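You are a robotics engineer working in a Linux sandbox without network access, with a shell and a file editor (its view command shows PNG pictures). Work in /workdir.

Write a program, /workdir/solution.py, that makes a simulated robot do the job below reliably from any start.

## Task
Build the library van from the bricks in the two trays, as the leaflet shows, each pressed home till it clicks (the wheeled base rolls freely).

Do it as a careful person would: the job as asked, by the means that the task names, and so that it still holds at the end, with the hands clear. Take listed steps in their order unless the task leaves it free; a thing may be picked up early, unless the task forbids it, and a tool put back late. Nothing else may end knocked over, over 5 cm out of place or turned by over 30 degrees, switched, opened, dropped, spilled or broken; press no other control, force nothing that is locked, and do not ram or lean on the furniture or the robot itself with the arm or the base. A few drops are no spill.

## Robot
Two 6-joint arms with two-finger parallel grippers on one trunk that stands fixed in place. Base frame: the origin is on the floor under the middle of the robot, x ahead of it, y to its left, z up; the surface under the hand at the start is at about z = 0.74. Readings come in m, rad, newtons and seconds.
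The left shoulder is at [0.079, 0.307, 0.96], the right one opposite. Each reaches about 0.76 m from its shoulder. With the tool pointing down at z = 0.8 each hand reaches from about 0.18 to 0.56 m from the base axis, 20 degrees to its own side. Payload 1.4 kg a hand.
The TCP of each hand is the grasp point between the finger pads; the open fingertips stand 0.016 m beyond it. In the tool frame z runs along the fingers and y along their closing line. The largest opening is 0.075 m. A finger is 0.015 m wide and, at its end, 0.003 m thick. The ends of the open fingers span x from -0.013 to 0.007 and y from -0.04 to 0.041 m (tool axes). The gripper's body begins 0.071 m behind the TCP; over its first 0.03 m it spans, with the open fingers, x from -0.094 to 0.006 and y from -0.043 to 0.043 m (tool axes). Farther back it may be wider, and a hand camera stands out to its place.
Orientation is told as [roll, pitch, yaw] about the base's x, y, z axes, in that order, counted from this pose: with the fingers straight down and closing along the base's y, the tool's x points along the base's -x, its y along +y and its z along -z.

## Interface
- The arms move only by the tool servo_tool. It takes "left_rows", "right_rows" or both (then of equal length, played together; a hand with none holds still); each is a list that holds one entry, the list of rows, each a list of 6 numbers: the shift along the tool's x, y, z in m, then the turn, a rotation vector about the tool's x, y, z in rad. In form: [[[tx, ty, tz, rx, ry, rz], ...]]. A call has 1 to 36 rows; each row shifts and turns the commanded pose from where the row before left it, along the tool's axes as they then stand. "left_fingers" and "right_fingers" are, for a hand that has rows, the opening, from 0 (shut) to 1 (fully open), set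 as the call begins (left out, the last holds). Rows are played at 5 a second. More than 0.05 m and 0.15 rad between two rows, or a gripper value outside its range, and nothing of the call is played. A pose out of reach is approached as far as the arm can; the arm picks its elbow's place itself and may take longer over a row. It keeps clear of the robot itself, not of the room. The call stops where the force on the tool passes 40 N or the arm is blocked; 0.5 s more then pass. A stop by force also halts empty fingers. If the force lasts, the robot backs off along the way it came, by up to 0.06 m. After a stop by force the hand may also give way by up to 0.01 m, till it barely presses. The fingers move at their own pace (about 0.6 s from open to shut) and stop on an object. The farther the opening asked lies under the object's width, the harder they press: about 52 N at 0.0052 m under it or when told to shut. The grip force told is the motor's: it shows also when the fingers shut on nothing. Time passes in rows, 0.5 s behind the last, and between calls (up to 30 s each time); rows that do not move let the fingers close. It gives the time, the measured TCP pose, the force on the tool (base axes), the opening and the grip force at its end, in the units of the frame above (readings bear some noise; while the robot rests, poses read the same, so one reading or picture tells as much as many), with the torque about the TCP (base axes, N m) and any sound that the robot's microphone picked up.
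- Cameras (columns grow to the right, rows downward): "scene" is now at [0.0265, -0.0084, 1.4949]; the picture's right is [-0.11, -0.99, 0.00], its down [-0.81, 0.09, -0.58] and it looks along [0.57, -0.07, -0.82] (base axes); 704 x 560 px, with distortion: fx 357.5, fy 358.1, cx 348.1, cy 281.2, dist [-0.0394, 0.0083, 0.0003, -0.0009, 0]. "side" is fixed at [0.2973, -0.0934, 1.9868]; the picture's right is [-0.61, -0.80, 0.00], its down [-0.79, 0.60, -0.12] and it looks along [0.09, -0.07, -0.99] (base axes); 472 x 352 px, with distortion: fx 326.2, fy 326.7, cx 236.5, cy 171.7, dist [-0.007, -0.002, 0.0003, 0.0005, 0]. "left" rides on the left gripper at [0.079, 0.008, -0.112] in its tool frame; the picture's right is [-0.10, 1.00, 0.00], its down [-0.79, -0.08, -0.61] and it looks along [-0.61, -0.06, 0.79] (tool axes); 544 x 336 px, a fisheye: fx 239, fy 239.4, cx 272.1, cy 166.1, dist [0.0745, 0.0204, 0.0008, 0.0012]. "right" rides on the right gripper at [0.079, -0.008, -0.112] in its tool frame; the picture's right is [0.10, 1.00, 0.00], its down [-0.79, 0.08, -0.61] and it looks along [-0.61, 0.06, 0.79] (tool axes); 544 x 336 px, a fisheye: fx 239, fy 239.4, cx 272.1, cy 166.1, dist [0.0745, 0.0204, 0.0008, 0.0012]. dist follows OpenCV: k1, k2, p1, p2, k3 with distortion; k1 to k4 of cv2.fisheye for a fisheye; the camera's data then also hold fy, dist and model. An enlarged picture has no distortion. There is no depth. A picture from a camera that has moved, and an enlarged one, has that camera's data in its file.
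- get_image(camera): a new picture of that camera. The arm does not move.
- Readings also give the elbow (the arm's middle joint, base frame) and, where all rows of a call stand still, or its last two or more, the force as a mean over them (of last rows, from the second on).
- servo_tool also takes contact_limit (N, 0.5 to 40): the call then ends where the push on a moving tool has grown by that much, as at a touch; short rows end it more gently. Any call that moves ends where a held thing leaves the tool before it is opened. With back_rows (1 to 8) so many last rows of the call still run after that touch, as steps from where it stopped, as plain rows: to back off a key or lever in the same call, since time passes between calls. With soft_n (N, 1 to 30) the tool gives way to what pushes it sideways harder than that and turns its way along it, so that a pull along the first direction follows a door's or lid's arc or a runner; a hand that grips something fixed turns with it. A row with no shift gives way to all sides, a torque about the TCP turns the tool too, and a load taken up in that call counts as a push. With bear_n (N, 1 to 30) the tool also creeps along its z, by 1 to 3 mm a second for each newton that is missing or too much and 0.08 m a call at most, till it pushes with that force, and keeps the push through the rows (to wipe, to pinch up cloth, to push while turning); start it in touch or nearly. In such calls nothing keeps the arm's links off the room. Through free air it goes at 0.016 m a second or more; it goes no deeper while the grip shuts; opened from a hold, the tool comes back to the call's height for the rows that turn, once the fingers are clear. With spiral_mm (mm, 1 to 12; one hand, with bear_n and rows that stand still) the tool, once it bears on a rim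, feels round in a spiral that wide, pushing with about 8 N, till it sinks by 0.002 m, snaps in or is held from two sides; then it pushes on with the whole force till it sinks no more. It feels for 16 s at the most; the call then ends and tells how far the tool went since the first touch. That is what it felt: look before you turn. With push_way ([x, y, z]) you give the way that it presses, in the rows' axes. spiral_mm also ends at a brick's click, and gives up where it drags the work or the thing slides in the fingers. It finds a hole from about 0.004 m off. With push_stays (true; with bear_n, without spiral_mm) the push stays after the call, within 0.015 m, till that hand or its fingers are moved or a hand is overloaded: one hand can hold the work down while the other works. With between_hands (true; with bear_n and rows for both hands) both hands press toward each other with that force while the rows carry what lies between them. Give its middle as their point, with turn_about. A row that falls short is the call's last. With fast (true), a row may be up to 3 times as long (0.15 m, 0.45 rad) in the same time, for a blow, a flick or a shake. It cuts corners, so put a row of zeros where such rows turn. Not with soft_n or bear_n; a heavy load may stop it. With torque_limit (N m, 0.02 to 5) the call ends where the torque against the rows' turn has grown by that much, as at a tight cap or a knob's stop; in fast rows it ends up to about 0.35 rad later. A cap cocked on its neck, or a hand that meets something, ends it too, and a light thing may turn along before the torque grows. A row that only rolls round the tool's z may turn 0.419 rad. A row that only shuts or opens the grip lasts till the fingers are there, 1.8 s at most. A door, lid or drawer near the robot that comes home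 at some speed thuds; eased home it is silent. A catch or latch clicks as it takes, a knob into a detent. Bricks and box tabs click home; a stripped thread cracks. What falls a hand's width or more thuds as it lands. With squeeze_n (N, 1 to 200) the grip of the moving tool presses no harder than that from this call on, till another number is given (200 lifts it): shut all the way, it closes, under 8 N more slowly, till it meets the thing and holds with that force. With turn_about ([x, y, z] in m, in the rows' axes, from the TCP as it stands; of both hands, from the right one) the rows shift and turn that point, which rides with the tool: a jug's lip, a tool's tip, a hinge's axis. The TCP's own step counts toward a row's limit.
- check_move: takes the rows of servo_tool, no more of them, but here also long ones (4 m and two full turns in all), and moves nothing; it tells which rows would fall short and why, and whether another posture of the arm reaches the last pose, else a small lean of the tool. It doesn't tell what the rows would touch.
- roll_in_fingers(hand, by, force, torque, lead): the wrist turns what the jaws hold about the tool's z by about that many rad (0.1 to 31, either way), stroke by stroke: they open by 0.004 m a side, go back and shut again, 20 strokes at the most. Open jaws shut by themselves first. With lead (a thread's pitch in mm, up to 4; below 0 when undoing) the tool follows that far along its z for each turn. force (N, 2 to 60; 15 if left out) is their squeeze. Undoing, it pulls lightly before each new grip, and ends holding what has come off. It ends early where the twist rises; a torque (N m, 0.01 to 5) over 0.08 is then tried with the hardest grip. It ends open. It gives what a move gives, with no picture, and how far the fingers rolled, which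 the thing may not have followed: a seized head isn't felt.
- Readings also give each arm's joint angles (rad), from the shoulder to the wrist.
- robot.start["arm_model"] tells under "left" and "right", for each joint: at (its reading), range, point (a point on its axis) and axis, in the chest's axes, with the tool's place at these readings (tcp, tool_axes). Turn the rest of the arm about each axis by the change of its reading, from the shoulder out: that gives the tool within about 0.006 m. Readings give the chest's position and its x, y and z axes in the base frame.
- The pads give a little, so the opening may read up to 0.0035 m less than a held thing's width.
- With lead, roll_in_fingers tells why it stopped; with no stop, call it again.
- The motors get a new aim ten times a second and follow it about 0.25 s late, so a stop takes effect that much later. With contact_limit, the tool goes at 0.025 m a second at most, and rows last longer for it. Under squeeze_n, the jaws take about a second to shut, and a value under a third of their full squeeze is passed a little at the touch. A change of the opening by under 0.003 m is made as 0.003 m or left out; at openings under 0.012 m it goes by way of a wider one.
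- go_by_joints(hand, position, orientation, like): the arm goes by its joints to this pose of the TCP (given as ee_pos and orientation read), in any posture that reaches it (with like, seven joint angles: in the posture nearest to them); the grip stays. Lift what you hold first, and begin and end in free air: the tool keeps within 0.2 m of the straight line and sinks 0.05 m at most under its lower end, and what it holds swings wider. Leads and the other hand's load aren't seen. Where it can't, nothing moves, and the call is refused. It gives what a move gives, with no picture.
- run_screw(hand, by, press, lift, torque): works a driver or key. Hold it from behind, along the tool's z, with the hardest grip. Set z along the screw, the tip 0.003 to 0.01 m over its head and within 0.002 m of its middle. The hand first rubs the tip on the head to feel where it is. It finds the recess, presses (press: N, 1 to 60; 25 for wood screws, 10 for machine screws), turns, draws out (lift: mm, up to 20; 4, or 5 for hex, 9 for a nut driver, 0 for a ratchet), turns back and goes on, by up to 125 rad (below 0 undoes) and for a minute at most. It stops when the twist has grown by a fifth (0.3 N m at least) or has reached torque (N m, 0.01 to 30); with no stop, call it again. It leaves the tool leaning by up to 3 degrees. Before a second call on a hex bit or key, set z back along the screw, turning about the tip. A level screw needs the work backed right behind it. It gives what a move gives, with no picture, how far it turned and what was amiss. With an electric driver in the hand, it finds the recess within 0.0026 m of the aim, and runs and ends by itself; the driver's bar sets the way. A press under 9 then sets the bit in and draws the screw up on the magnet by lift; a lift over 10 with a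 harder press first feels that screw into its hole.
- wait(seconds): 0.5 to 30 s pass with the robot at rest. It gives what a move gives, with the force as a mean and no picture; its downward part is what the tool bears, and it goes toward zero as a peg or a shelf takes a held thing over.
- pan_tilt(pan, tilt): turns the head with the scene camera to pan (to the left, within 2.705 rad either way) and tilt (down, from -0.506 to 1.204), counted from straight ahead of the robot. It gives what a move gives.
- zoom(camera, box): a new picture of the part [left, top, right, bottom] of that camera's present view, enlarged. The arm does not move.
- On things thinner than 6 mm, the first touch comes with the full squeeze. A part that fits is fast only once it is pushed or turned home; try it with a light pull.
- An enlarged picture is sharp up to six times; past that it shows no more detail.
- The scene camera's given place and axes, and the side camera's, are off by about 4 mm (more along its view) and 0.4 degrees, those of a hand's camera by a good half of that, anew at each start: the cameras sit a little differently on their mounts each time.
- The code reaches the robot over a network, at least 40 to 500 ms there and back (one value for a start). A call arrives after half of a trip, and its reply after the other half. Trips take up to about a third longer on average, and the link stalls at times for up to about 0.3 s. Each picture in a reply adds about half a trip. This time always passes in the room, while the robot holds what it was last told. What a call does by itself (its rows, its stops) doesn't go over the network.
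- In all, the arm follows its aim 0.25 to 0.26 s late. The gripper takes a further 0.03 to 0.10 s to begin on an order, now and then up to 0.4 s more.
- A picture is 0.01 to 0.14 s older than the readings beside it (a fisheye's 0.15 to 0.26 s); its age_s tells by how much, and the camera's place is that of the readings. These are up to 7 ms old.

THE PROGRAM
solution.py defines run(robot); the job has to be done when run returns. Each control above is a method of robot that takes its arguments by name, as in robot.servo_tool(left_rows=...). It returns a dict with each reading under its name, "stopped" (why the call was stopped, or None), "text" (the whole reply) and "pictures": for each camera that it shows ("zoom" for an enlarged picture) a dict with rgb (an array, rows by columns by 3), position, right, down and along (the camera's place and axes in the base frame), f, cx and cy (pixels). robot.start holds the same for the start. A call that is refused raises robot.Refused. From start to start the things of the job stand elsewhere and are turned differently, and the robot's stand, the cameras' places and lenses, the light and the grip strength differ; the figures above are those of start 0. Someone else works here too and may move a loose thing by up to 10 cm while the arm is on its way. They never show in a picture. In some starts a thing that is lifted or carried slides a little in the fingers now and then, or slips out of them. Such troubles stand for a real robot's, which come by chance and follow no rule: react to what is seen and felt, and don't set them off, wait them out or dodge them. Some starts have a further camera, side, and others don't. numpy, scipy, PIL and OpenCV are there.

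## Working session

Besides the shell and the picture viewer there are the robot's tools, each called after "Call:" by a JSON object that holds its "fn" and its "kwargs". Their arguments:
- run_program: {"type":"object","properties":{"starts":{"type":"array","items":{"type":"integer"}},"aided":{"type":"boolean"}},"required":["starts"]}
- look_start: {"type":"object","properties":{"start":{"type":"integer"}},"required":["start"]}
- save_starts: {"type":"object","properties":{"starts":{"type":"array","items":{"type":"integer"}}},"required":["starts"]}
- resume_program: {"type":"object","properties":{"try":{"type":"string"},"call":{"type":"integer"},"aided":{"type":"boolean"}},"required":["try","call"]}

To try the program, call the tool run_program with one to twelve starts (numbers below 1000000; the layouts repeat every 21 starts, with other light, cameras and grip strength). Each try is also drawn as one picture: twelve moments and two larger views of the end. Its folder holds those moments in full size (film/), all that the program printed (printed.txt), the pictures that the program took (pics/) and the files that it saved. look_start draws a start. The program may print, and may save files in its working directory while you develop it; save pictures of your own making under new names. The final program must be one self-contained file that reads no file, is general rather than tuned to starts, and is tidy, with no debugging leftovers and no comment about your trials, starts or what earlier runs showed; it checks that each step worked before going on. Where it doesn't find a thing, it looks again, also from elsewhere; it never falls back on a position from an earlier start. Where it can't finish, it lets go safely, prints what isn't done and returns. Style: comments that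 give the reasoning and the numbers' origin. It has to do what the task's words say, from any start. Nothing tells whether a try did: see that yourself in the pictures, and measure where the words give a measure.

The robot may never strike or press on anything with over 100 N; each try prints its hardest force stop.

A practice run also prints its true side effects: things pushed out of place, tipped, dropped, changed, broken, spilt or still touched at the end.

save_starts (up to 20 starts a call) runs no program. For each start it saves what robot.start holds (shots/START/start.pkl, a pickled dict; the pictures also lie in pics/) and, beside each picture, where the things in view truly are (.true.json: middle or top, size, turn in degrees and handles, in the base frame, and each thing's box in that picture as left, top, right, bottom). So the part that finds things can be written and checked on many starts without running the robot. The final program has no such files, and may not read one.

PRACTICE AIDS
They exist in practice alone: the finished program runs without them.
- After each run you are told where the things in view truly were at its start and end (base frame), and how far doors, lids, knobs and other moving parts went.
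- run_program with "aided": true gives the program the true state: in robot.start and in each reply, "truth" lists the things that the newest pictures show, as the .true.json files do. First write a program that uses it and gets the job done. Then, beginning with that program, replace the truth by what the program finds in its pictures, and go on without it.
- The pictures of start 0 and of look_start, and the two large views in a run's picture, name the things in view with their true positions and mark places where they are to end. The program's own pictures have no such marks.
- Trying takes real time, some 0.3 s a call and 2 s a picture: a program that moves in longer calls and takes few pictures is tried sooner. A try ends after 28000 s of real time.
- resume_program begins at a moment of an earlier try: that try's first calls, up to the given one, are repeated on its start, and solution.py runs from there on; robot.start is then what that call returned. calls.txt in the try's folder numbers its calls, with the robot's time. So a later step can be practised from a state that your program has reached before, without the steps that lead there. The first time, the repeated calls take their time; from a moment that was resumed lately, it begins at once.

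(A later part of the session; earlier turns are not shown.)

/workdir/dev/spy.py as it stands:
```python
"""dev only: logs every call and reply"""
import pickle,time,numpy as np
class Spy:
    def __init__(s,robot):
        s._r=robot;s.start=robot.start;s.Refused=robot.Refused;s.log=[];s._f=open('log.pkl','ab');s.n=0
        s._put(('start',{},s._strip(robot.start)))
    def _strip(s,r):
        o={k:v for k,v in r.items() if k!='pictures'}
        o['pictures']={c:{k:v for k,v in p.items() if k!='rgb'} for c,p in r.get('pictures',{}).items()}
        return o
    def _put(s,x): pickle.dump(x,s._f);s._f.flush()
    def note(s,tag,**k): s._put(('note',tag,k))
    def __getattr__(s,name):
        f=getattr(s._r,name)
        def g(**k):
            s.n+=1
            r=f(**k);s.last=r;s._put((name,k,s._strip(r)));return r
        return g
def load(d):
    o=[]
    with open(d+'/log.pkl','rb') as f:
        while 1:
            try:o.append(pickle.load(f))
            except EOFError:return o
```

Call:
{"fn": "run_program", "kwargs": {"starts": [89,90,96,91,93,97,99,101,102,94,103,84]}}

```text
start 89: the program ran to its end; ended at 2418 s after 1082 calls; force stops 0; side effects: none; picture: runs/032_start89/film.png
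truly, at the start (base frame, m): black wheeled base middle [0.598, 0.042, 0.758], turned 13.0 degrees; teal two-by-four brick middle [0.647, -0.069, 0.752], turned 89.0 degrees; teal two-by-four brick middle [0.433, 0.101, 0.752], turned -176.0 degrees; teal two-by-four brick middle [0.354, 0.174, 0.752], turned -143.0 degrees; teal two-by-four sloped brick middle [0.514, -0.344, 0.758], turned 136.0 degrees; red one-by-two brick middle [0.443, 0.153, 0.752], turned 69.0 degrees; yellow one-by-two brick middle [0.549, 0.145, 0.752], turned -168.0 degrees; blue one-by-two brick middle [0.532, 0.246, 0.758], turned 61.0 degrees; green one-by-two brick middle [0.335, -0.108, 0.752], turned 89.0 degrees; purple one-by-two brick middle [0.62, -0.226, 0.758], turned -164.0 degrees; orange one-by-two brick middle [0.326, 0.576, 0.752], turned 109.0 degrees; white one-by-two window frame middle [0.379, -0.193, 0.767], turned -106.0 degrees; white one-by-two window frame middle [0.399, -0.077, 0.761], turned -111.0 degrees; white one-by-four window frame middle [0.458, 0.001, 0.761], turned -105.0 degrees; white one-by-four window frame middle [0.42, -0.461, 0.761], turned 110.0 degrees; teal two-by-four building plate middle [0.505, 0.412, 0.751], turned -16.0 degrees
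truly, at the end (base frame, m): black wheeled base middle [0.421, 0.137, 0.758], turned -119.0 degrees; teal two-by-four brick middle [0.414, 0.123, 0.784], turned -29.0 degrees; teal two-by-four brick middle [0.423, 0.173, 0.784], turned -119.0 degrees; teal two-by-four brick middle [0.451, 0.158, 0.784], turned -119.0 degrees; teal two-by-four sloped brick middle [0.398, 0.095, 0.784], turned -119.0 degrees; red one-by-two brick middle [0.441, 0.172, 0.803], turned 151.0 degrees; yellow one-by-two brick middle [0.433, 0.158, 0.803], turned 151.0 degrees; blue one-by-two brick middle [0.425, 0.144, 0.803], turned -29.0 degrees; green one-by-two brick middle [0.441, 0.172, 0.822], turned 151.0 degrees; purple one-by-two brick middle [0.433, 0.158, 0.822], turned 151.0 degrees; orange one-by-two brick middle [0.425, 0.144, 0.822], turned -29.0 degrees; white one-by-two window frame middle [0.435, 0.112, 0.813], turned 61.0 degrees; white one-by-two window frame middle [0.393, 0.135, 0.813], turned 62.0 degrees; white one-by-four window frame middle [0.448, 0.186, 0.813], turned -29.0 degrees; white one-by-four window frame middle [0.402, 0.102, 0.813], turned -29.0 degrees; teal two-by-four building plate middle [0.451, 0.158, 0.835], turned -119.0 degrees

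start 90: the program ran to its end; ended at 2831 s after 1446 calls; force stops 2, the hardest at 43 N; side effects: none; picture: runs/032_start90/film.png
truly, at the start (base frame, m): black wheeled base middle [0.55, 0.068, 0.758], turned -93.0 degrees; teal two-by-four brick middle [0.699, 0.037, 0.752], turned -77.0 degrees; teal two-by-four brick middle [0.65, -0.321, 0.758], turned 53.0 degrees; teal two-by-four brick middle [0.581, 0.408, 0.758], turned 135.0 degrees; teal two-by-four sloped brick middle [0.544, -0.072, 0.752], turned 129.0 degrees; red one-by-two brick middle [0.661, 0.405, 0.758], turned 52.0 degrees; yellow one-by-two brick middle [0.355, 0.462, 0.752], turned -49.0 degrees; blue one-by-two brick middle [0.459, 0.34, 0.758], turned -21.0 degrees; green one-by-two brick middle [0.34, 0.017, 0.752], turned 177.0 degrees; purple one-by-two brick middle [0.39, -0.447, 0.752], turned -159.0 degrees; orange one-by-two brick middle [0.528, 0.222, 0.758], turned -163.0 degrees; white one-by-two window frame middle [0.448, -0.085, 0.761], turned -65.0 degrees; white one-by-two window frame middle [0.458, -0.289, 0.767], turned 128.0 degrees; white one-by-four window frame middle [0.358, -0.045, 0.761], turned -116.0 degrees; white one-by-four window frame middle [0.454, -0.004, 0.761], turned -123.0 degrees; teal two-by-four building plate middle [0.68, 0.314, 0.751], turned -178.0 degrees
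truly, at the end (base frame, m): black wheeled base middle [0.388, 0.076, 0.758], turned -126.0 degrees; teal two-by-four brick middle [0.397, 0.089, 0.784], turned 144.0 degrees; teal two-by-four brick middle [0.382, 0.041, 0.784], turned -126.0 degrees; teal two-by-four brick middle [0.356, 0.06, 0.784], turned 54.0 degrees; teal two-by-four sloped brick middle [0.416, 0.115, 0.784], turned 54.0 degrees; red one-by-two brick middle [0.365, 0.044, 0.803], turned -36.0 degrees; yellow one-by-two brick middle [0.374, 0.057, 0.803], turned -35.0 degrees; blue one-by-two brick middle [0.383, 0.07, 0.803], turned -36.0 degrees; green one-by-two brick middle [0.365, 0.044, 0.822], turned -36.0 degrees; purple one-by-two brick middle [0.374, 0.057, 0.822], turned 145.0 degrees; orange one-by-two brick middle [0.383, 0.07, 0.822], turned 144.0 degrees; white one-by-two window frame middle [0.417, 0.075, 0.813], turned -126.0 degrees; white one-by-two window frame middle [0.378, 0.103, 0.813], turned -126.0 degrees; white one-by-four window frame middle [0.411, 0.109, 0.813], turned -36.0 degrees; white one-by-four window frame middle [0.355, 0.031, 0.813], turned -36.0 degrees; teal two-by-four building plate middle [0.382, 0.041, 0.835], turned 54.0 degrees
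Starting the step anew: the left arm was stopped: stopped in row 6 (left hand): the force on the tool passed its limit at 43 N (the readings are from after the stop); the commanded pose is now the measured one.
Starting the step anew: the left arm was stopped: stopped in row 6 (left hand): the held thing left the tool; the commanded pose is now the measured one.
Starting the step anew: the purple brick 1x2 has to be taken in another way.

start 96: the program ran to its end; ended at 2774 s after 1236 calls; force stops 0; side effects: none; picture: runs/032_start96/film.png
truly, at the start (base frame, m): black wheeled base middle [0.615, -0.06, 0.758], turned -74.0 degrees; teal two-by-four brick middle [0.47, -0.367, 0.758], turned -84.0 degrees; teal two-by-four brick middle [0.413, -0.126, 0.752], turned -147.0 degrees; teal two-by-four brick middle [0.334, 0.051, 0.752], turned -50.0 degrees; teal two-by-four sloped brick middle [0.37, -0.043, 0.752], turned -32.0 degrees; red one-by-two brick middle [0.456, 0.003, 0.752], turned -114.0 degrees; yellow one-by-two brick middle [0.421, 0.109, 0.758], turned 98.0 degrees; blue one-by-two brick middle [0.656, 0.096, 0.758], turned 176.0 degrees; green one-by-two brick middle [0.338, -0.338, 0.752], turned -48.0 degrees; purple one-by-two brick middle [0.628, -0.404, 0.758], turned -70.0 degrees; orange one-by-two brick middle [0.441, 0.412, 0.752], turned -121.0 degrees; white one-by-two window frame middle [0.336, -0.463, 0.761], turned 103.0 degrees; white one-by-two window frame middle [0.448, -0.464, 0.767], turned 150.0 degrees; white one-by-four window frame middle [0.475, -0.185, 0.761], turned -89.0 degrees; white one-by-four window frame middle [0.596, -0.305, 0.767], turned -119.0 degrees; teal two-by-four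 building plate middle [0.627, 0.223, 0.751], turned -94.0 degrees
truly, at the end (base frame, m): black wheeled base middle [0.405, -0.131, 0.758], turned -64.0 degrees; teal two-by-four brick middle [0.434, -0.153, 0.784], turned -64.0 degrees; teal two-by-four brick middle [0.405, -0.167, 0.784], turned -64.0 degrees; teal two-by-four brick middle [0.398, -0.117, 0.784], turned 26.0 degrees; teal two-by-four sloped brick middle [0.384, -0.088, 0.784], turned 116.0 degrees; red one-by-two brick middle [0.423, -0.167, 0.803], turned 26.0 degrees; yellow one-by-two brick middle [0.416, -0.153, 0.803], turned -154.0 degrees; blue one-by-two brick middle [0.409, -0.138, 0.803], turned -154.0 degrees; green one-by-two brick middle [0.423, -0.167, 0.822], turned 26.0 degrees; purple one-by-two brick middle [0.416, -0.153, 0.822], turned 26.0 degrees; orange one-by-two brick middle [0.409, -0.138, 0.822], turned 26.0 degrees; white one-by-two window frame middle [0.377, -0.127, 0.813], turned -64.0 degrees; white one-by-two window frame middle [0.42, -0.106, 0.813], turned -64.0 degrees; white one-by-four window frame middle [0.387, -0.095, 0.813], turned 26.0 degrees; white one-by-four window frame middle [0.43, -0.181, 0.813], turned -154.0 degrees; teal two-by-four building plate middle [0.434, -0.153, 0.835], turned -64.0 degrees

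start 91: the program ran to its end; ended at 2713 s after 1385 calls; force stops 0; side effects: none; picture: runs/032_start91/film.png
truly, at the start (base frame, m): black wheeled base middle [0.509, -0.059, 0.758], turned -57.0 degrees; teal two-by-four brick middle [0.452, -0.501, 0.758], turned -104.0 degrees; teal two-by-four brick middle [0.485, -0.335, 0.758], turned 157.0 degrees; teal two-by-four brick middle [0.379, 0.197, 0.758], turned 134.0 degrees; teal two-by-four sloped brick middle [0.611, -0.315, 0.758], turned -132.0 degrees; red one-by-two brick middle [0.353, 0.418, 0.752], turned 105.0 degrees; yellow one-by-two brick middle [0.585, 0.076, 0.758], turned -4.0 degrees; blue one-by-two brick middle [0.267, 0.121, 0.752], turned 112.0 degrees; green one-by-two brick middle [0.301, -0.558, 0.752], turned -15.0 degrees; purple one-by-two brick middle [0.36, -0.249, 0.752], turned 156.0 degrees; orange one-by-two brick middle [0.382, 0.082, 0.758], turned 179.0 degrees; white one-by-two window frame middle [0.302, -0.314, 0.761], turned -136.0 degrees; white one-by-two window frame middle [0.287, -0.398, 0.761], turned -117.0 degrees; white one-by-four window frame middle [0.541, -0.336, 0.767], turned 92.0 degrees; white one-by-four window frame middle [0.449, -0.185, 0.761], turned -32.0 degrees; teal two-by-four building plate middle [0.271, 0.377, 0.745], turned 83.0 degrees
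truly, at the end (base frame, m): black wheeled base middle [0.385, -0.15, 0.758], turned 109.0 degrees; teal two-by-four brick middle [0.36, -0.125, 0.784], turned 109.0 degrees; teal two-by-four brick middle [0.39, -0.115, 0.784], turned -71.0 degrees; teal two-by-four brick middle [0.391, -0.165, 0.784], turned -161.0 degrees; teal two-by-four sloped brick middle [0.401, -0.195, 0.784], turned -70.0 degrees; red one-by-two brick middle [0.372, -0.112, 0.803], turned -160.0 degrees; yellow one-by-two brick middle [0.377, -0.127, 0.803], turned -161.0 degrees; blue one-by-two brick middle [0.383, -0.143, 0.803], turned 20.0 degrees; green one-by-two brick middle [0.372, -0.112, 0.822], turned -160.0 degrees; purple one-by-two brick middle [0.377, -0.127, 0.822], turned -161.0 degrees; orange one-by-two brick middle [0.383, -0.142, 0.822], turned -160.0 degrees; white one-by-two window frame middle [0.368, -0.173, 0.813], turned 110.0 degrees; white one-by-two window frame middle [0.413, -0.157, 0.812], turned -70.0 degrees; white one-by-four window frame middle [0.367, -0.097, 0.813], turned -161.0 degrees; white one-by-four window frame middle [0.399, -0.188, 0.813], turned 20.0 degrees; teal two-by-four building plate middle [0.36, -0.125, 0.835], turned 110.0 degrees
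Starting the step anew: the right arm was stopped: stopped in row 7 (right hand): the held thing left the tool; the commanded pose is now the measured one.
Starting the step anew: the black base is not in the fingers.

start 93: the program ran to its end; ended at 2493 s after 1196 calls; force stops 0; side effects: none; picture: runs/032_start93/film.png
truly, at the start (base frame, m): black wheeled base middle [0.498, 0.054, 0.758], turned -87.0 degrees; teal two-by-four brick middle [0.521, -0.1, 0.752], turned 19.0 degrees; teal two-by-four brick middle [0.588, -0.358, 0.758], turned -21.0 degrees; teal two-by-four brick middle [0.461, 0.329, 0.758], turned -158.0 degrees; teal two-by-four sloped brick middle [0.276, -0.195, 0.752], turned -47.0 degrees; red one-by-two brick middle [0.352, 0.422, 0.758], turned -174.0 degrees; yellow one-by-two brick middle [0.543, 0.182, 0.752], turned 86.0 degrees; blue one-by-two brick middle [0.518, 0.549, 0.752], turned -90.0 degrees; green one-by-two brick middle [0.609, -0.26, 0.758], turned -57.0 degrees; purple one-by-two brick middle [0.567, -0.245, 0.758], turned -118.0 degrees; orange one-by-two brick middle [0.474, 0.399, 0.758], turned -37.0 degrees; white one-by-two window frame middle [0.306, -0.098, 0.761], turned 108.0 degrees; white one-by-two window frame middle [0.339, 0.053, 0.761], turned 164.0 degrees; white one-by-four window frame middle [0.335, -0.046, 0.761], turned -174.0 degrees; white one-by-four window frame middle [0.39, 0.116, 0.761], turned -67.0 degrees; teal two-by-four building plate middle [0.566, 0.373, 0.751], turned -99.0 degrees
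truly, at the end (base frame, m): black wheeled base middle [0.342, 0.106, 0.758], turned -123.0 degrees; teal two-by-four brick middle [0.338, 0.07, 0.784], turned 57.0 degrees; teal two-by-four brick middle [0.351, 0.119, 0.784], turned -33.0 degrees; teal two-by-four brick middle [0.311, 0.088, 0.784], turned -123.0 degrees; teal two-by-four sloped brick middle [0.368, 0.146, 0.784], turned 57.0 degrees; red one-by-two brick middle [0.32, 0.072, 0.803], turned -33.0 degrees; yellow one-by-two brick middle [0.329, 0.086, 0.803], turned -34.0 degrees; blue one-by-two brick middle [0.338, 0.099, 0.803], turned -34.0 degrees; green one-by-two brick middle [0.32, 0.072, 0.822], turned 147.0 degrees; purple one-by-two brick middle [0.329, 0.086, 0.822], turned 147.0 degrees; orange one-by-two brick middle [0.338, 0.099, 0.822], turned -34.0 degrees; white one-by-two window frame middle [0.371, 0.106, 0.813], turned -123.0 degrees; white one-by-two window frame middle [0.331, 0.132, 0.813], turned -124.0 degrees; white one-by-four window frame middle [0.311, 0.059, 0.813], turned 147.0 degrees; white one-by-four window frame middle [0.364, 0.139, 0.813], turned 147.0 degrees; teal two-by-four building plate middle [0.338, 0.07, 0.835], turned -123.0 degrees

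start 97: the program ran to its end; ended at 2943 s after 1312 calls; force stops 0; side effects: none; picture: runs/032_start97/film.png
truly, at the start (base frame, m): black wheeled base middle [0.485, -0.04, 0.758], turned 132.0 degrees; teal two-by-four brick middle [0.359, -0.564, 0.752], turned -157.0 degrees; teal two-by-four brick middle [0.369, -0.426, 0.758], turned -104.0 degrees; teal two-by-four brick middle [0.337, -0.059, 0.752], turned 37.0 degrees; teal two-by-four sloped brick middle [0.482, -0.176, 0.752], turned 46.0 degrees; red one-by-two brick middle [0.501, 0.189, 0.758], turned 96.0 degrees; yellow one-by-two brick middle [0.41, 0.24, 0.758], turned -33.0 degrees; blue one-by-two brick middle [0.372, 0.033, 0.752], turned -56.0 degrees; green one-by-two brick middle [0.556, -0.303, 0.758], turned -35.0 degrees; purple one-by-two brick middle [0.429, -0.477, 0.758], turned -8.0 degrees; orange one-by-two brick middle [0.292, 0.072, 0.752], turned 13.0 degrees; white one-by-two window frame middle [0.289, 0.034, 0.761], turned 2.0 degrees; white one-by-two window frame middle [0.438, -0.325, 0.767], turned 25.0 degrees; white one-by-four window frame middle [0.514, -0.363, 0.767], turned 27.0 degrees; white one-by-four window frame middle [0.365, -0.135, 0.761], turned -134.0 degrees; teal two-by-four building plate middle [0.377, 0.426, 0.745], turned 77.0 degrees
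truly, at the end (base frame, m): black wheeled base middle [0.35, -0.105, 0.758], turned -59.0 degrees; teal two-by-four brick middle [0.32, -0.086, 0.784], turned 121.0 degrees; teal two-by-four brick middle [0.359, -0.119, 0.784], turned -149.0 degrees; teal two-by-four brick middle [0.347, -0.069, 0.784], turned -59.0 degrees; teal two-by-four sloped brick middle [0.375, -0.146, 0.784], turned -59.0 degrees; red one-by-two brick middle [0.33, -0.071, 0.803], turned 31.0 degrees; yellow one-by-two brick middle [0.338, -0.084, 0.803], turned -149.0 degrees; blue one-by-two brick middle [0.346, -0.098, 0.803], turned -149.0 degrees; green one-by-two brick middle [0.33, -0.071, 0.822], turned 31.0 degrees; purple one-by-two brick middle [0.338, -0.084, 0.822], turned -149.0 degrees; orange one-by-two brick middle [0.346, -0.098, 0.822], turned -149.0 degrees; white one-by-two window frame middle [0.379, -0.106, 0.812], turned -59.0 degrees; white one-by-two window frame middle [0.338, -0.131, 0.813], turned -58.0 degrees; white one-by-four window frame middle [0.321, -0.057, 0.812], turned -149.0 degrees; white one-by-four window frame middle [0.371, -0.139, 0.813], turned -149.0 degrees; teal two-by-four building plate middle [0.32, -0.086, 0.835], turned -59.0 degrees
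Starting the step anew: the teal brick 2x4 is not where it was.

start 99: the program ran to its end; ended at 2621 s after 1247 calls; force stops 0; side effects: none; picture: runs/032_start99/film.png
truly, at the start (base frame, m): black wheeled base middle [0.501, -0.014, 0.758], turned 97.0 degrees; teal two-by-four brick middle [0.554, -0.399, 0.758], turned -80.0 degrees; teal two-by-four brick middle [0.458, -0.516, 0.752], turned -46.0 degrees; teal two-by-four brick middle [0.385, -0.017, 0.752], turned 161.0 degrees; teal two-by-four sloped brick middle [0.29, 0.009, 0.752], turned 41.0 degrees; red one-by-two brick middle [0.413, 0.537, 0.752], turned 32.0 degrees; yellow one-by-two brick middle [0.539, 0.334, 0.758], turned -73.0 degrees; blue one-by-two brick middle [0.429, 0.236, 0.758], turned 133.0 degrees; green one-by-two brick middle [0.346, -0.084, 0.752], turned 67.0 degrees; purple one-by-two brick middle [0.556, -0.303, 0.758], turned -98.0 degrees; orange one-by-two brick middle [0.29, 0.181, 0.752], turned -5.0 degrees; white one-by-two window frame middle [0.442, -0.263, 0.767], turned -164.0 degrees; white one-by-two window frame middle [0.41, -0.091, 0.761], turned -106.0 degrees; white one-by-four window frame middle [0.406, -0.406, 0.767], turned -42.0 degrees; white one-by-four window frame middle [0.481, -0.376, 0.767], turned 98.0 degrees; teal two-by-four building plate middle [0.571, 0.468, 0.745], turned -8.0 degrees
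truly, at the end (base frame, m): black wheeled base middle [0.344, 0.07, 0.758], turned 54.0 degrees; teal two-by-four brick middle [0.353, 0.083, 0.784], turned 144.0 degrees; teal two-by-four brick middle [0.338, 0.035, 0.784], turned 54.0 degrees; teal two-by-four brick middle [0.312, 0.053, 0.784], turned -126.0 degrees; teal two-by-four sloped brick middle [0.372, 0.109, 0.784], turned 54.0 degrees; red one-by-two brick middle [0.32, 0.037, 0.803], turned -36.0 degrees; yellow one-by-two brick middle [0.33, 0.05, 0.803], turned -36.0 degrees; blue one-by-two brick middle [0.339, 0.063, 0.803], turned 144.0 degrees; green one-by-two brick middle [0.32, 0.037, 0.822], turned 144.0 degrees; purple one-by-two brick middle [0.33, 0.05, 0.822], turned 145.0 degrees; orange one-by-two brick middle [0.339, 0.063, 0.822], turned -36.0 degrees; white one-by-two window frame middle [0.334, 0.097, 0.812], turned 54.0 degrees; white one-by-two window frame middle [0.373, 0.069, 0.813], turned -126.0 degrees; white one-by-four window frame middle [0.367, 0.102, 0.813], turned -36.0 degrees; white one-by-four window frame middle [0.311, 0.024, 0.813], turned -36.0 degrees; teal two-by-four building plate middle [0.338, 0.035, 0.835], turned -126.0 degrees
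Starting the step anew: the teal plate 2x4 is not where it was.

start 101: the program ran to its end; ended at 5358 s after 2406 calls; force stops 1, the hardest at 50 N; side effects: none; picture: runs/032_start101/film.png
truly, at the start (base frame, m): black wheeled base middle [0.456, 0.005, 0.758], turned -3.0 degrees; teal two-by-four brick middle [0.503, -0.228, 0.758], turned 6.0 degrees; teal two-by-four brick middle [0.581, -0.481, 0.752], turned -29.0 degrees; teal two-by-four brick middle [0.424, 0.101, 0.752], turned -8.0 degrees; teal two-by-four sloped brick middle [0.343, -0.093, 0.752], turned 106.0 degrees; red one-by-two brick middle [0.452, 0.208, 0.758], turned -121.0 degrees; yellow one-by-two brick middle [0.284, 0.349, 0.752], turned -91.0 degrees; blue one-by-two brick middle [0.343, 0.36, 0.758], turned 78.0 degrees; green one-by-two brick middle [0.263, -0.306, 0.752], turned -52.0 degrees; purple one-by-two brick middle [0.517, -0.118, 0.752], turned 53.0 degrees; orange one-by-two brick middle [0.283, 0.247, 0.752], turned -56.0 degrees; white one-by-two window frame middle [0.456, -0.519, 0.761], turned 107.0 degrees; white one-by-two window frame middle [0.566, -0.293, 0.767], turned 4.0 degrees; white one-by-four window frame middle [0.275, -0.221, 0.761], turned 159.0 degrees; white one-by-four window frame middle [0.323, 0.091, 0.761], turned -72.0 degrees; teal two-by-four building plate middle [0.569, 0.391, 0.751], turned -53.0 degrees
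truly, at the end (base frame, m): black wheeled base middle [0.306, 0.009, 0.758], turned 125.0 degrees; teal two-by-four brick middle [0.274, 0.027, 0.784], turned 125.0 degrees; teal two-by-four brick middle [0.315, -0.004, 0.784], turned 35.0 degrees; teal two-by-four brick middle [0.301, 0.045, 0.784], turned -55.0 degrees; teal two-by-four sloped brick middle [0.333, -0.03, 0.784], turned -55.0 degrees; red one-by-two brick middle [0.283, 0.042, 0.803], turned -145.0 degrees; yellow one-by-two brick middle [0.292, 0.029, 0.803], turned -145.0 degrees; blue one-by-two brick middle [0.301, 0.016, 0.803], turned 35.0 degrees; green one-by-two brick middle [0.283, 0.042, 0.822], turned -145.0 degrees; purple one-by-two brick middle [0.292, 0.029, 0.822], turned 35.0 degrees; orange one-by-two brick middle [0.301, 0.016, 0.822], turned -145.0 degrees; white one-by-two window frame middle [0.295, -0.017, 0.813], turned 125.0 degrees; white one-by-two window frame middle [0.335, 0.01, 0.813], turned -55.0 degrees; white one-by-four window frame middle [0.328, -0.023, 0.813], turned 35.0 degrees; white one-by-four window frame middle [0.274, 0.055, 0.813], turned -145.0 degrees; teal two-by-four building plate middle [0.274, 0.027, 0.835], turned -55.0 degrees
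Starting the step anew: the orange round 1x1 has to be taken in another way.
Not done: 2 of the mounted parts have not clicked.

start 102: the program ran to its end; ended at 5040 s after 2131 calls; force stops 0; side effects: none; picture: runs/032_start102/film.png
truly, at the start (base frame, m): black wheeled base middle [0.504, 0.009, 0.758], turned -73.0 degrees; teal two-by-four brick middle [0.477, -0.391, 0.758], turned -175.0 degrees; teal two-by-four brick middle [0.373, -0.088, 0.752], turned -139.0 degrees; teal two-by-four brick middle [0.4, 0.046, 0.752], turned -68.0 degrees; teal two-by-four sloped brick middle [0.285, -0.014, 0.752], turned -99.0 degrees; red one-by-two brick middle [0.619, 0.04, 0.752], turned 91.0 degrees; yellow one-by-two brick middle [0.333, 0.365, 0.758], turned -56.0 degrees; blue one-by-two brick middle [0.377, 0.155, 0.752], turned -127.0 degrees; green one-by-two brick middle [0.555, -0.336, 0.758], turned -135.0 degrees; purple one-by-two brick middle [0.425, -0.264, 0.758], turned -150.0 degrees; orange one-by-two brick middle [0.368, 0.255, 0.758], turned 17.0 degrees; white one-by-two window frame middle [0.656, -0.01, 0.761], turned 64.0 degrees; white one-by-two window frame middle [0.548, -0.4, 0.767], turned 87.0 degrees; white one-by-four window frame middle [0.565, -0.207, 0.767], turned -6.0 degrees; white one-by-four window frame middle [0.379, -0.03, 0.761], turned -1.0 degrees; teal two-by-four building plate middle [0.646, 0.542, 0.745], turned 147.0 degrees
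truly, at the end (base frame, m): black wheeled base middle [0.301, 0.039, 0.758], turned -123.0 degrees; teal two-by-four brick middle [0.31, 0.052, 0.784], turned -33.0 degrees; teal two-by-four brick middle [0.297, 0.003, 0.784], turned 57.0 degrees; teal two-by-four brick middle [0.27, 0.021, 0.784], turned 57.0 degrees; teal two-by-four sloped brick middle [0.327, 0.079, 0.784], turned 57.0 degrees; red one-by-two brick middle [0.279, 0.005, 0.803], turned 147.0 degrees; yellow one-by-two brick middle [0.288, 0.019, 0.803], turned -33.0 degrees; blue one-by-two brick middle [0.297, 0.032, 0.803], turned -33.0 degrees; green one-by-two brick middle [0.279, 0.005, 0.822], turned -33.0 degrees; purple one-by-two brick middle [0.288, 0.019, 0.822], turned -33.0 degrees; orange one-by-two brick middle [0.297, 0.032, 0.822], turned 147.0 degrees; white one-by-two window frame middle [0.33, 0.039, 0.813], turned 57.0 degrees; white one-by-two window frame middle [0.289, 0.065, 0.813], turned 57.0 degrees; white one-by-four window frame middle [0.271, -0.008, 0.813], turned 147.0 degrees; white one-by-four window frame middle [0.323, 0.073, 0.813], turned 147.0 degrees; teal two-by-four building plate middle [0.297, 0.003, 0.835], turned 57.0 degrees
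Not done: 1 of the mounted parts have not clicked.

start 94: the program ran to its end; ended at 3168 s after 1478 calls; force stops 0; side effects: none; picture: runs/032_start94/film.png
truly, at the start (base frame, m): black wheeled base middle [0.525, 0.053, 0.758], turned 10.0 degrees; teal two-by-four brick middle [0.582, -0.355, 0.758], turned -175.0 degrees; teal two-by-four brick middle [0.5, -0.435, 0.752], turned -113.0 degrees; teal two-by-four brick middle [0.367, -0.011, 0.752], turned 83.0 degrees; teal two-by-four sloped brick middle [0.655, 0.004, 0.752], turned 10.0 degrees; red one-by-two brick middle [0.37, 0.539, 0.752], turned 9.0 degrees; yellow one-by-two brick middle [0.542, 0.278, 0.758], turned 175.0 degrees; blue one-by-two brick middle [0.631, 0.441, 0.758], turned 74.0 degrees; green one-by-two brick middle [0.391, -0.465, 0.752], turned -125.0 degrees; purple one-by-two brick middle [0.654, -0.066, 0.752], turned 169.0 degrees; orange one-by-two brick middle [0.324, 0.469, 0.752], turned -77.0 degrees; white one-by-two window frame middle [0.548, -0.312, 0.767], turned 179.0 degrees; white one-by-two window frame middle [0.449, -0.236, 0.767], turned -2.0 degrees; white one-by-four window frame middle [0.453, -0.188, 0.767], turned -9.0 degrees; white one-by-four window frame middle [0.507, -0.051, 0.761], turned 175.0 degrees; teal two-by-four building plate middle [0.464, 0.573, 0.745], turned 29.0 degrees
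truly, at the end (base frame, m): black wheeled base middle [0.394, 0.131, 0.758], turned -119.0 degrees; teal two-by-four brick middle [0.386, 0.117, 0.784], turned 151.0 degrees; teal two-by-four brick middle [0.423, 0.151, 0.784], turned -119.0 degrees; teal two-by-four brick middle [0.395, 0.166, 0.784], turned -119.0 degrees; teal two-by-four sloped brick middle [0.37, 0.089, 0.784], turned -119.0 degrees; red one-by-two brick middle [0.413, 0.166, 0.803], turned -29.0 degrees; yellow one-by-two brick middle [0.405, 0.152, 0.803], turned 151.0 degrees; blue one-by-two brick middle [0.398, 0.138, 0.803], turned -29.0 degrees; green one-by-two brick middle [0.413, 0.165, 0.822], turned 151.0 degrees; purple one-by-two brick middle [0.405, 0.152, 0.822], turned 151.0 degrees; orange one-by-two brick middle [0.398, 0.138, 0.822], turned 151.0 degrees; white one-by-two window frame middle [0.407, 0.105, 0.813], turned 61.0 degrees; white one-by-two window frame middle [0.365, 0.128, 0.813], turned 61.0 degrees; white one-by-four window frame middle [0.374, 0.096, 0.813], turned 151.0 degrees; white one-by-four window frame middle [0.421, 0.18, 0.813], turned 151.0 degrees; teal two-by-four building plate middle [0.423, 0.151, 0.835], turned 61.0 degrees
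Starting the step anew: the yellow brick 1x2 has slid too far in the fingers.
Starting the step anew: the orange round 1x1 is not where it was.

start 103: the program ran to its end; ended at 2620 s after 1272 calls; force stops 0; side effects: none; picture: runs/032_start103/film.png
truly, at the start (base frame, m): black wheeled base middle [0.55, -0.121, 0.758], turned -151.0 degrees; teal two-by-four brick middle [0.445, -0.599, 0.752], turned -154.0 degrees; teal two-by-four brick middle [0.363, -0.159, 0.752], turned -97.0 degrees; teal two-by-four brick middle [0.643, 0.401, 0.752], turned 25.0 degrees; teal two-by-four sloped brick middle [0.496, -0.387, 0.758], turned -163.0 degrees; red one-by-two brick middle [0.28, -0.001, 0.752], turned 160.0 degrees; yellow one-by-two brick middle [0.431, 0.157, 0.758], turned -107.0 degrees; blue one-by-two brick middle [0.574, 0.287, 0.758], turned 58.0 degrees; green one-by-two brick middle [0.571, -0.401, 0.758], turned -67.0 degrees; purple one-by-two brick middle [0.572, -0.334, 0.758], turned -126.0 degrees; orange one-by-two brick middle [0.433, 0.088, 0.758], turned -8.0 degrees; white one-by-two window frame middle [0.334, -0.523, 0.767], turned 171.0 degrees; white one-by-two window frame middle [0.407, -0.414, 0.767], turned 136.0 degrees; white one-by-four window frame middle [0.454, -0.23, 0.761], turned 24.0 degrees; white one-by-four window frame middle [0.294, -0.203, 0.761], turned 56.0 degrees; teal two-by-four building plate middle [0.556, 0.184, 0.751], turned 122.0 degrees
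truly, at the end (base frame, m): black wheeled base middle [0.402, -0.155, 0.764], turned 113.0 degrees; teal two-by-four brick middle [0.401, -0.121, 0.791], turned -67.0 degrees; teal two-by-four brick middle [0.372, -0.133, 0.787], turned 113.0 degrees; teal two-by-four brick middle [0.406, -0.171, 0.789], turned -157.0 degrees; teal two-by-four sloped brick middle [0.418, -0.201, 0.789], turned -67.0 degrees; red one-by-two brick middle [0.381, -0.121, 0.808], turned -157.0 degrees; yellow one-by-two brick middle [0.388, -0.135, 0.808], turned -157.0 degrees; blue one-by-two brick middle [0.394, -0.15, 0.808], turned -157.0 degrees; green one-by-two brick middle [0.379, -0.121, 0.828], turned 23.0 degrees; purple one-by-two brick middle [0.385, -0.136, 0.827], turned -158.0 degrees; orange one-by-two brick middle [0.391, -0.151, 0.828], turned -158.0 degrees; white one-by-two window frame middle [0.424, -0.163, 0.821], turned 113.0 degrees; white one-by-two window frame middle [0.46, -0.185, 0.748], turned 74.0 degrees; white one-by-four window frame middle [0.386, -0.197, 0.815], turned 113.0 degrees; white one-by-four window frame middle [0.294, -0.203, 0.761], turned 56.0 degrees; teal two-by-four building plate middle [0.556, 0.184, 0.751], turned 122.0 degrees
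Starting the step anew: the purple brick 1x2 is not where it was.
Starting the step anew: the white window 1x4 is not where it was.
Starting the step anew: the fingertips did not bear on the white window 1x4 at (2.5, 0).
Starting the step anew: the black base is not where it was.
Starting the step anew: the black base is not where it was.
Starting the step anew: the black base is not where it was.
Starting the step anew: the van is not to be seen.
Starting the step anew: the van is not to be seen.
Starting the step anew: the van is not to be seen.
Not done: the white window 1x4 at (-3.5, 0) is not mounted.
Not done: the teal plate 2x4 at (-2, -1) is not mounted.
Not done: the teal plate 2x4 at (-2, 1) is not mounted.
Not done: the white plate 3x4 at (1.5, 0) is not mounted.
Not done: the yellow slope 2x2 at (-1, 0) is not mounted.
Not done: the orange round 1x1 at (1.5, -0.5) is not mounted.
Not done: the yellow slope 2x2 at (-3, 0) is not mounted.
Not done: 2 of the mounted parts have not clicked.

start 84: the program ran to its end; ended at 2735 s after 1297 calls; force stops 0; side effects: none; picture: runs/032_start84/film.png
truly, at the start (base frame, m): black wheeled base middle [0.611, -0.098, 0.758], turned 94.0 degrees; teal two-by-four brick middle [0.582, -0.46, 0.758], turned 59.0 degrees; teal two-by-four brick middle [0.58, -0.373, 0.758], turned -9.0 degrees; teal two-by-four brick middle [0.625, 0.245, 0.758], turned -83.0 degrees; teal two-by-four sloped brick middle [0.401, -0.141, 0.752], turned 25.0 degrees; red one-by-two brick middle [0.523, 0.302, 0.758], turned -158.0 degrees; yellow one-by-two brick middle [0.516, 0.121, 0.758], turned 61.0 degrees; blue one-by-two brick middle [0.63, 0.037, 0.752], turned -172.0 degrees; green one-by-two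 brick middle [0.489, -0.436, 0.758], turned 102.0 degrees; purple one-by-two brick middle [0.352, -0.217, 0.752], turned -141.0 degrees; orange one-by-two brick middle [0.387, 0.195, 0.758], turned -40.0 degrees; white one-by-two window frame middle [0.425, 0.003, 0.761], turned 48.0 degrees; white one-by-two window frame middle [0.364, -0.58, 0.761], turned 34.0 degrees; white one-by-four window frame middle [0.526, -0.212, 0.761], turned 90.0 degrees; white one-by-four window frame middle [0.33, -0.471, 0.761], turned -45.0 degrees; teal two-by-four building plate middle [0.393, 0.423, 0.745], turned 144.0 degrees
truly, at the end (base frame, m): black wheeled base middle [0.39, -0.181, 0.758], turned 116.0 degrees; teal two-by-four brick middle [0.418, -0.203, 0.784], turned -64.0 degrees; teal two-by-four brick middle [0.39, -0.217, 0.784], turned 116.0 degrees; teal two-by-four brick middle [0.383, -0.167, 0.784], turned 26.0 degrees; teal two-by-four sloped brick middle [0.369, -0.138, 0.784], turned 116.0 degrees; red one-by-two brick middle [0.408, -0.217, 0.803], turned -154.0 degrees; yellow one-by-two brick middle [0.401, -0.203, 0.803], turned -154.0 degrees; blue one-by-two brick middle [0.394, -0.188, 0.803], turned -154.0 degrees; green one-by-two brick middle [0.408, -0.217, 0.822], turned -154.0 degrees; purple one-by-two brick middle [0.401, -0.203, 0.822], turned 26.0 degrees; orange one-by-two brick middle [0.394, -0.188, 0.822], turned 26.0 degrees; white one-by-two window frame middle [0.405, -0.156, 0.812], turned -64.0 degrees; white one-by-two window frame middle [0.362, -0.177, 0.812], turned 116.0 degrees; white one-by-four window frame middle [0.415, -0.231, 0.813], turned -154.0 degrees; white one-by-four window frame middle [0.373, -0.145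, 0.813], turned 26.0 degrees; teal two-by-four building plate middle [0.418, -0.203, 0.835], turned 116.0 degrees
Starting the step anew: the black base does not sit in the fingers as it should.
Starting the step anew: the black base does not sit in the fingers as it should.
Starting the step anew: the right arm was stopped: stopped in row 7 (right hand): the held thing left the tool; the commanded pose is now the measured one.
```

```bash
cd /workdir && cat dev/pr.py dev/v1.py dev/util.py dev/mont.py; python dev/pr.py runs/032_start103
```

```text
import sys,re
for d in sys.argv[1:]:
    print('==',d);row=''
    for l in open(d+'/notes.txt'):
        w=l.split();n=w[0];t=w[1]
        if t=='MOUNT':
            if row: print(row)
            row='%s %s:'%(n,l.split('slot=')[1].strip().replace('brick ','').replace(' at ',''));pressed=False
        elif t=='press': row+=' %.0fN'%float(l.split()[-1].strip(']'));pressed=True
        elif t=='measure' and row and pressed:
            v=re.search(r'seen=\[([^]]*)\]',l)[1].split();row+='(%s %s %s)'%tuple(v[:3]);pressed=False
        elif t=='HEARD': row+=' *'+l.split('what=')[1].strip().replace('click','C').replace('pop','POP').replace(', ','')
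        elif t=='MISSED': row+=' MISS'
        elif t=='SEATED': row+=' |'+n
        elif t=='FINISH': row+=' F'+('' if l.split('slot=')[1].split(' at')[0].replace('brick ','') in row.split(':')[0] else '['+l.split('slot=')[1].split(' at')[0]+']')
        elif t=='LATCHED': row+=' ='+l.split('left=')[1].strip()
        elif t in('TROUBLE','STOPPED'): row+='\n   !! '+l.strip()[:130]
        if t not in('press','HEARD','measure'): pressed=False
    print(row)
import sys; sys.path.insert(0,'/workdir/dev')
from spy import load
L=[x for x in load(sys.argv[1]) if x[0]!='note']
for n,(name,k,r) in enumerate(L):
    if r.get('heard') or 'heard' in r.get('text',''): print(n,name,r.get('time'),r.get('heard'))
for n in map(int,sys.argv[2:]):
    name,k,r=L[n];print(n,name,{a:(len(v[0]) if 'rows' in a else v) for a,v in k.items()},r.get('time'),[r.get('right_'+x) for x in('ee_pos','contact_force','grip_width')])
import glob,json,os
from lib import *
import lib
from spy import load
from mont import mont
def picdata(png):
    d=json.load(open(png[:-4]+'.json'));d['rgb']=cv2.imread(png)[:,:,::-1].copy();return d
def draw(pic,items,screens=None,im=None,up=1):
    im=cv2.resize(pic.rgb[:,:,::-1].copy(),None,fx=up,fy=up,interpolation=cv2.INTER_CUBIC) if im is None else im
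    for k,(shape,frame) in enumerate(items):
        e=visible_edges(pic,shape,frame,screens)
        for u in pic.project(apply(frame,e[:,:3]))[0]:
            cv2.circle(im,(int(((u[0]+.5)*up-.5)*16),int(((u[1]+.5)*up-.5)*16)),14,[(0,0,255),(255,0,255),(255,100,0)][k%3],-1,cv2.LINE_AA,4)
    return im
def txt(im,s,p=(4,16),c=(0,0,0)):
    cv2.putText(im,s,p,0,.5,(255,255,255),3,cv2.LINE_AA);cv2.putText(im,s,p,0,.5,c,1,cv2.LINE_AA);return im
def ts(T): 
    t=twist_of(T);return np.r_[t[:3]*1e3,t[3:]/DEG].round(2)
import pickle
def keeps(d,tag=None):
    """records of keep.pkl, each with a loader of its picture"""
    L=[x for x in load(d) if x[0]!='note']
    Z=sorted(glob.glob(f'{d}/pics/*_zoom.png'),key=lambda f:int(f.split('/')[-1].split('_')[0]))
    F=dict(zip([n for n,x in enumerate(L) if x[0]=='zoom'],Z))
    with open(d+'/keep.pkl','rb') as f:
        while 1:
            try: k=pickle.load(f)
            except EOFError: return
            if tag in(None,k['tag']):
                k['file']=F.get(k['n']);k['pic']=lambda k=k:Picture(picdata(k['file']),k['camera']);yield k
def mounted_of(d):
    S={str(s):s for st in LEAFLET for s in st};o=[];cur=None
    for l in open(d+'/notes.txt'):
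        if ' MOUNT ' in l: cur=S[l.split('slot=')[1].strip()]
        if ' SEATED ' in l: o.append(cur)
    V=[SHAPES['base']]
    for s in o: V.append(V[-1].joined(SHAPES[s.kind],s.frame))
    return o,V
import sys,cv2,numpy as np
def mont(ims,cols,out,scale=1.0):
    ims=[cv2.imread(i) if isinstance(i,str) else i for i in ims]
    if scale!=1: ims=[cv2.resize(i,None,fx=scale,fy=scale,interpolation=cv2.INTER_CUBIC if scale>1 else cv2.INTER_AREA) for i in ims]
    h=max(i.shape[0] for i in ims);w=max(i.shape[1] for i in ims)
    rows=(len(ims)+cols-1)//cols
    M=np.zeros((rows*h,cols*w,3),np.uint8)
    for k,i in enumerate(ims):
        M[k//cols*h:k//cols*h+i.shape[0],k%cols*w:k%cols*w+i.shape[1]]=i
    cv2.imwrite(out,M)
if __name__=='__main__':
    mont(sys.argv[4:],int(sys.argv[2]),sys.argv[1],float(sys.argv[3]))
== runs/032_start103
99 teal 2x4(-2, -1): *C 28N(0.2 0.4 -0.2) |126 =0
159 teal 2x4(-2, 1): *C 29N(-0.0 0.1 -0.1) |180 =0
213 teal 2x4(1, 0): 27N(-0.1 -0.4 -0.1) |241 F *C 28N =0
281 teal slope 2x4(3, 0): 27N(0.3 -0.2 -0.2) |314 F *C 29N =0
339 red 1x2(-2.5, 0): *C 9N(-0.0 0.4 -0.3) |358 =0
391 yellow 1x2(-1.5, 0): 10N(0.0 -0.6 -0.5) |418 F *C 12N =0
455 blue 1x2(-0.5, 0): 10N(0.1 -0.7 -0.6) |479 F *C 11N =0
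520 green 1x2(-2.5, 0): *C 10N(0.7 0.1 -0.5) |537 =0
   !! 557 TROUBLE what=the purple brick 1x2 is not where it was
579 purple 1x2(-1.5, 0): 9N(0.1 -0.6 -0.6) |610 F *C 11N =0
651 orange 1x2(-0.5, 0): 11N(-0.0 -1.4 3.7) MISS 11N(0.0 -1.3 3.8) MISS 11N(0.0 -0.4 -0.1) |722 F *C 12N =0
747 white window 1x2(1, -1.5): *C 10N(0.2 -0.1 0.3) |776 =0
791 white window 1x2(1, 1.5): *C 10N(0.3 -0.0 -0.1) |834 =0
   !! 841 TROUBLE what=the white window 1x4 is not where it was
863 white window 1x4(2.5, 0): *POP *POP 16N(4.2 -2.9 2.8) 25N(4.3 -3.3 1.9) 32N(4.3 -3.6 1.5) |1008 F 3N
   !! 1021 TROUBLE what=the fingertips did not bear on the white window 1x4 at (2.5, 0) F 4N 9N 19N F[white window 1x2] 11N 23N 32N F[white window 1x2] *C 11N 22N 31N F[orange brick 1x2] 11N 23N 32N F[purple brick 1x2] 10N 22N 31N F[green brick 1x2] 11N 24N 32N F[teal brick 2x4] 27N 29N 31N F[teal brick 2x4] 29N 30N 33N F
   !! 1158 TROUBLE what=the black base is not where it was
   !! 1187 TROUBLE what=the black base is not where it was F 4N 12N 24N F[white window 1x2] 9N 22N 31N F[white window 1x2] 10N 20N 30N F[orange brick 1x2]
   !! 1242 TROUBLE what=the black base is not where it was
   !! 1254 TROUBLE what=the van is not to be seen
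   !! 1263 TROUBLE what=the van is not to be seen
   !! 1272 TROUBLE what=the van is not to be seen
```

```bash
cd /workdir && for s in 101 102; do echo == $s; grep -E "HEARD|MOUNT|LATCHED|TROUBLE|STOPPED|STUCK|SEATED" runs/032_start$s/notes.txt | cut -c1-90 | awk '{printf "%s | ", $0} END{print ""}' | sed 's/slot=//g; s/what=//g; s/spot=[^|]*//g'; done
```

```text
== 101
58 MOUNT teal brick 2x4 at (-2, -1) | 73 HEARD click | 77 SEATED | 80 LATCHED left=0 | 105 MOUNT teal brick 2x4 at (-2, 1) | 122 HEARD click | 126 SEATED | 129 LATCHED left=0 | 155 MOUNT teal brick 2x4 at (1, 0) | 180 SEATED | 193 HEARD click | 196 LATCHED left=0 | 206 MOUNT teal slope 2x4 at (3, 0) | 237 SEATED | 247 HEARD click | 250 LATCHED left=0 | 278 MOUNT red brick 1x2 at (-2.5, 0) | 303 HEARD click | 307 SEATED | 310 LATCHED left=0 | 340 MOUNT yellow brick 1x2 at (-1.5, 0) | 371 HEARD pop | 375 SEATED | 383 HEARD click | 659 LATCHED left=1 | 696 MOUNT blue brick 1x2 at (-0.5, 0) | 714 SEATED | 724 HEARD click | 727 LATCHED left=0 | 753 MOUNT green brick 1x2 at (-2.5, 0) | 766 HEARD click | 770 SEATED | 773 LATCHED left=0 | 798 MOUNT purple brick 1x2 at (-1.5, 0) | 820 SEATED | 830 HEARD click | 833 LATCHED left=0 | 862 MOUNT orange brick 1x2 at (-0.5, 0) | 884 SEATED | 894 HEARD click | 899 LATCHED left=0 | 909 MOUNT white window 1x2 at (1, -1.5) | 936 HEARD click | 940 SEATED | 943 LATCHED left=0 | 953 MOUNT white window 1x2 at (1, 1.5) | 974 HEARD click | 978 SEATED | 981 LATCHED left=0 | 991 MOUNT white window 1x4 at (2.5, 0) | 1017 SEATED | 1029 HEARD click | 1032 LATCHED left=0 | 1042 MOUNT white window 1x4 at (-3.5, 0) | 1065 SEATED | 1067 HEARD pop | 1077 HEARD click | 1342 LATCHED left=1 | 1373 MOUNT teal plate 2x4 at (-2, -1) | 1404 HEARD click | 1408 SEATED | 1411 LATCHED left=0 | 1441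 MOUNT teal plate 2x4 at (-2, 1) | 1462 HEARD click | 1466 SEATED | 1469 LATCHED left=0 | 1495 MOUNT white plate 3x4 at (1.5, 0) | 1516 SEATED | 1528 HEARD click | 1531 LATCHED left=0 | 1555 MOUNT yellow slope 2x2 at (-1, 0) | 1575 SEATED | 1585 HEARD click | 1590 LATCHED left=0 | 1614 TROUBLE the orange round 1x1 has to be taken in another way | 1624 MOUNT orange round 1x1 at (1.5, -0.5) | 1642 HEARD click | 1646 SEATED | 1649 LATCHED left=0 | 1682 MOUNT yellow slope 2x2 at (-3, 0) | 1703 HEARD click | 1707 SEATED | 1710 LATCHED left=0 | 1938 LATCHED left=2 | 2168 LATCHED left=2 | 2400 STOPPED why=stopped in row 7 (right hand): the force on the tool passed its limit at  | 2403 LATCHED left=2 | 
== 102
77 MOUNT teal brick 2x4 at (-2, 1) | 98 HEARD click | 102 SEATED | 105 LATCHED left=0 | 138 MOUNT teal brick 2x4 at (-2, -1) | 159 HEARD click | 163 SEATED | 166 LATCHED left=0 | 196 MOUNT teal brick 2x4 at (1, 0) | 223 SEATED | 234 HEARD click | 237 LATCHED left=0 | 252 MOUNT teal slope 2x4 at (3, 0) | 280 HEARD click | 284 SEATED | 287 LATCHED left=0 | 311 MOUNT red brick 1x2 at (-2.5, 0) | 336 SEATED | 344 HEARD click | 349 LATCHED left=0 | 359 MOUNT yellow brick 1x2 at (-1.5, 0) | 380 SEATED | 390 HEARD click | 395 LATCHED left=0 | 405 MOUNT blue brick 1x2 at (-0.5, 0) | 424 SEATED | 432 HEARD click | 437 LATCHED left=0 | 467 MOUNT green brick 1x2 at (-2.5, 0) | 494 HEARD click | 498 SEATED | 501 LATCHED left=0 | 527 MOUNT purple brick 1x2 at (-1.5, 0) | 546 SEATED | 554 HEARD click | 559 LATCHED left=0 | 570 MOUNT orange brick 1x2 at (-0.5, 0) | 594 SEATED | 602 HEARD click | 607 LATCHED left=0 | 634 MOUNT white window 1x2 at (1, 1.5) | 659 HEARD click | 663 SEATED | 666 LATCHED left=0 | 672 HEARD pop | 687 HEARD click | 692 LATCHED left=0 | 702 MOUNT white window 1x2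 at (1, -1.5) | 717 HEARD click | 721 SEATED | 724 LATCHED left=0 | 735 MOUNT white window 1x4 at (2.5, 0) | 761 HEARD pop | 765 SEATED | 779 HEARD click | 793 HEARD click | 798 LATCHED left=0 | 826 MOUNT white window 1x4 at (-3.5, 0) | 861 SEATED | 862 HEARD click | 864 LATCHED left=0 | 878 MOUNT teal plate 2x4 at (-2, 1) | 897 HEARD click | 901 SEATED | 904 LATCHED left=0 | 956 MOUNT teal plate 2x4 at (-2, -1) | 1003 SEATED | 1004 HEARD pop | 1013 HEARD click, pop, click | 1226 LATCHED left=1 | 1239 MOUNT white plate 3x4 at (1.5, 0) | 1255 SEATED | 1265 HEARD click | 1268 LATCHED left=0 | 1281 MOUNT yellow slope 2x2 at (-1, 0) | 1340 SEATED | 1350 HEARD click | 1353 LATCHED left=0 | 1377 MOUNT orange round 1x1 at (1.5, -0.5) | 1393 HEARD click | 1397 SEATED | 1400 LATCHED left=0 | 1412 MOUNT yellow slope 2x2 at (-3, 0) | 1437 HEARD click | 1439 SEATED | 1442 LATCHED left=0 | 1672 LATCHED left=1 | 1900 LATCHED left=1 | 2128 LATCHED left=1 | 
```

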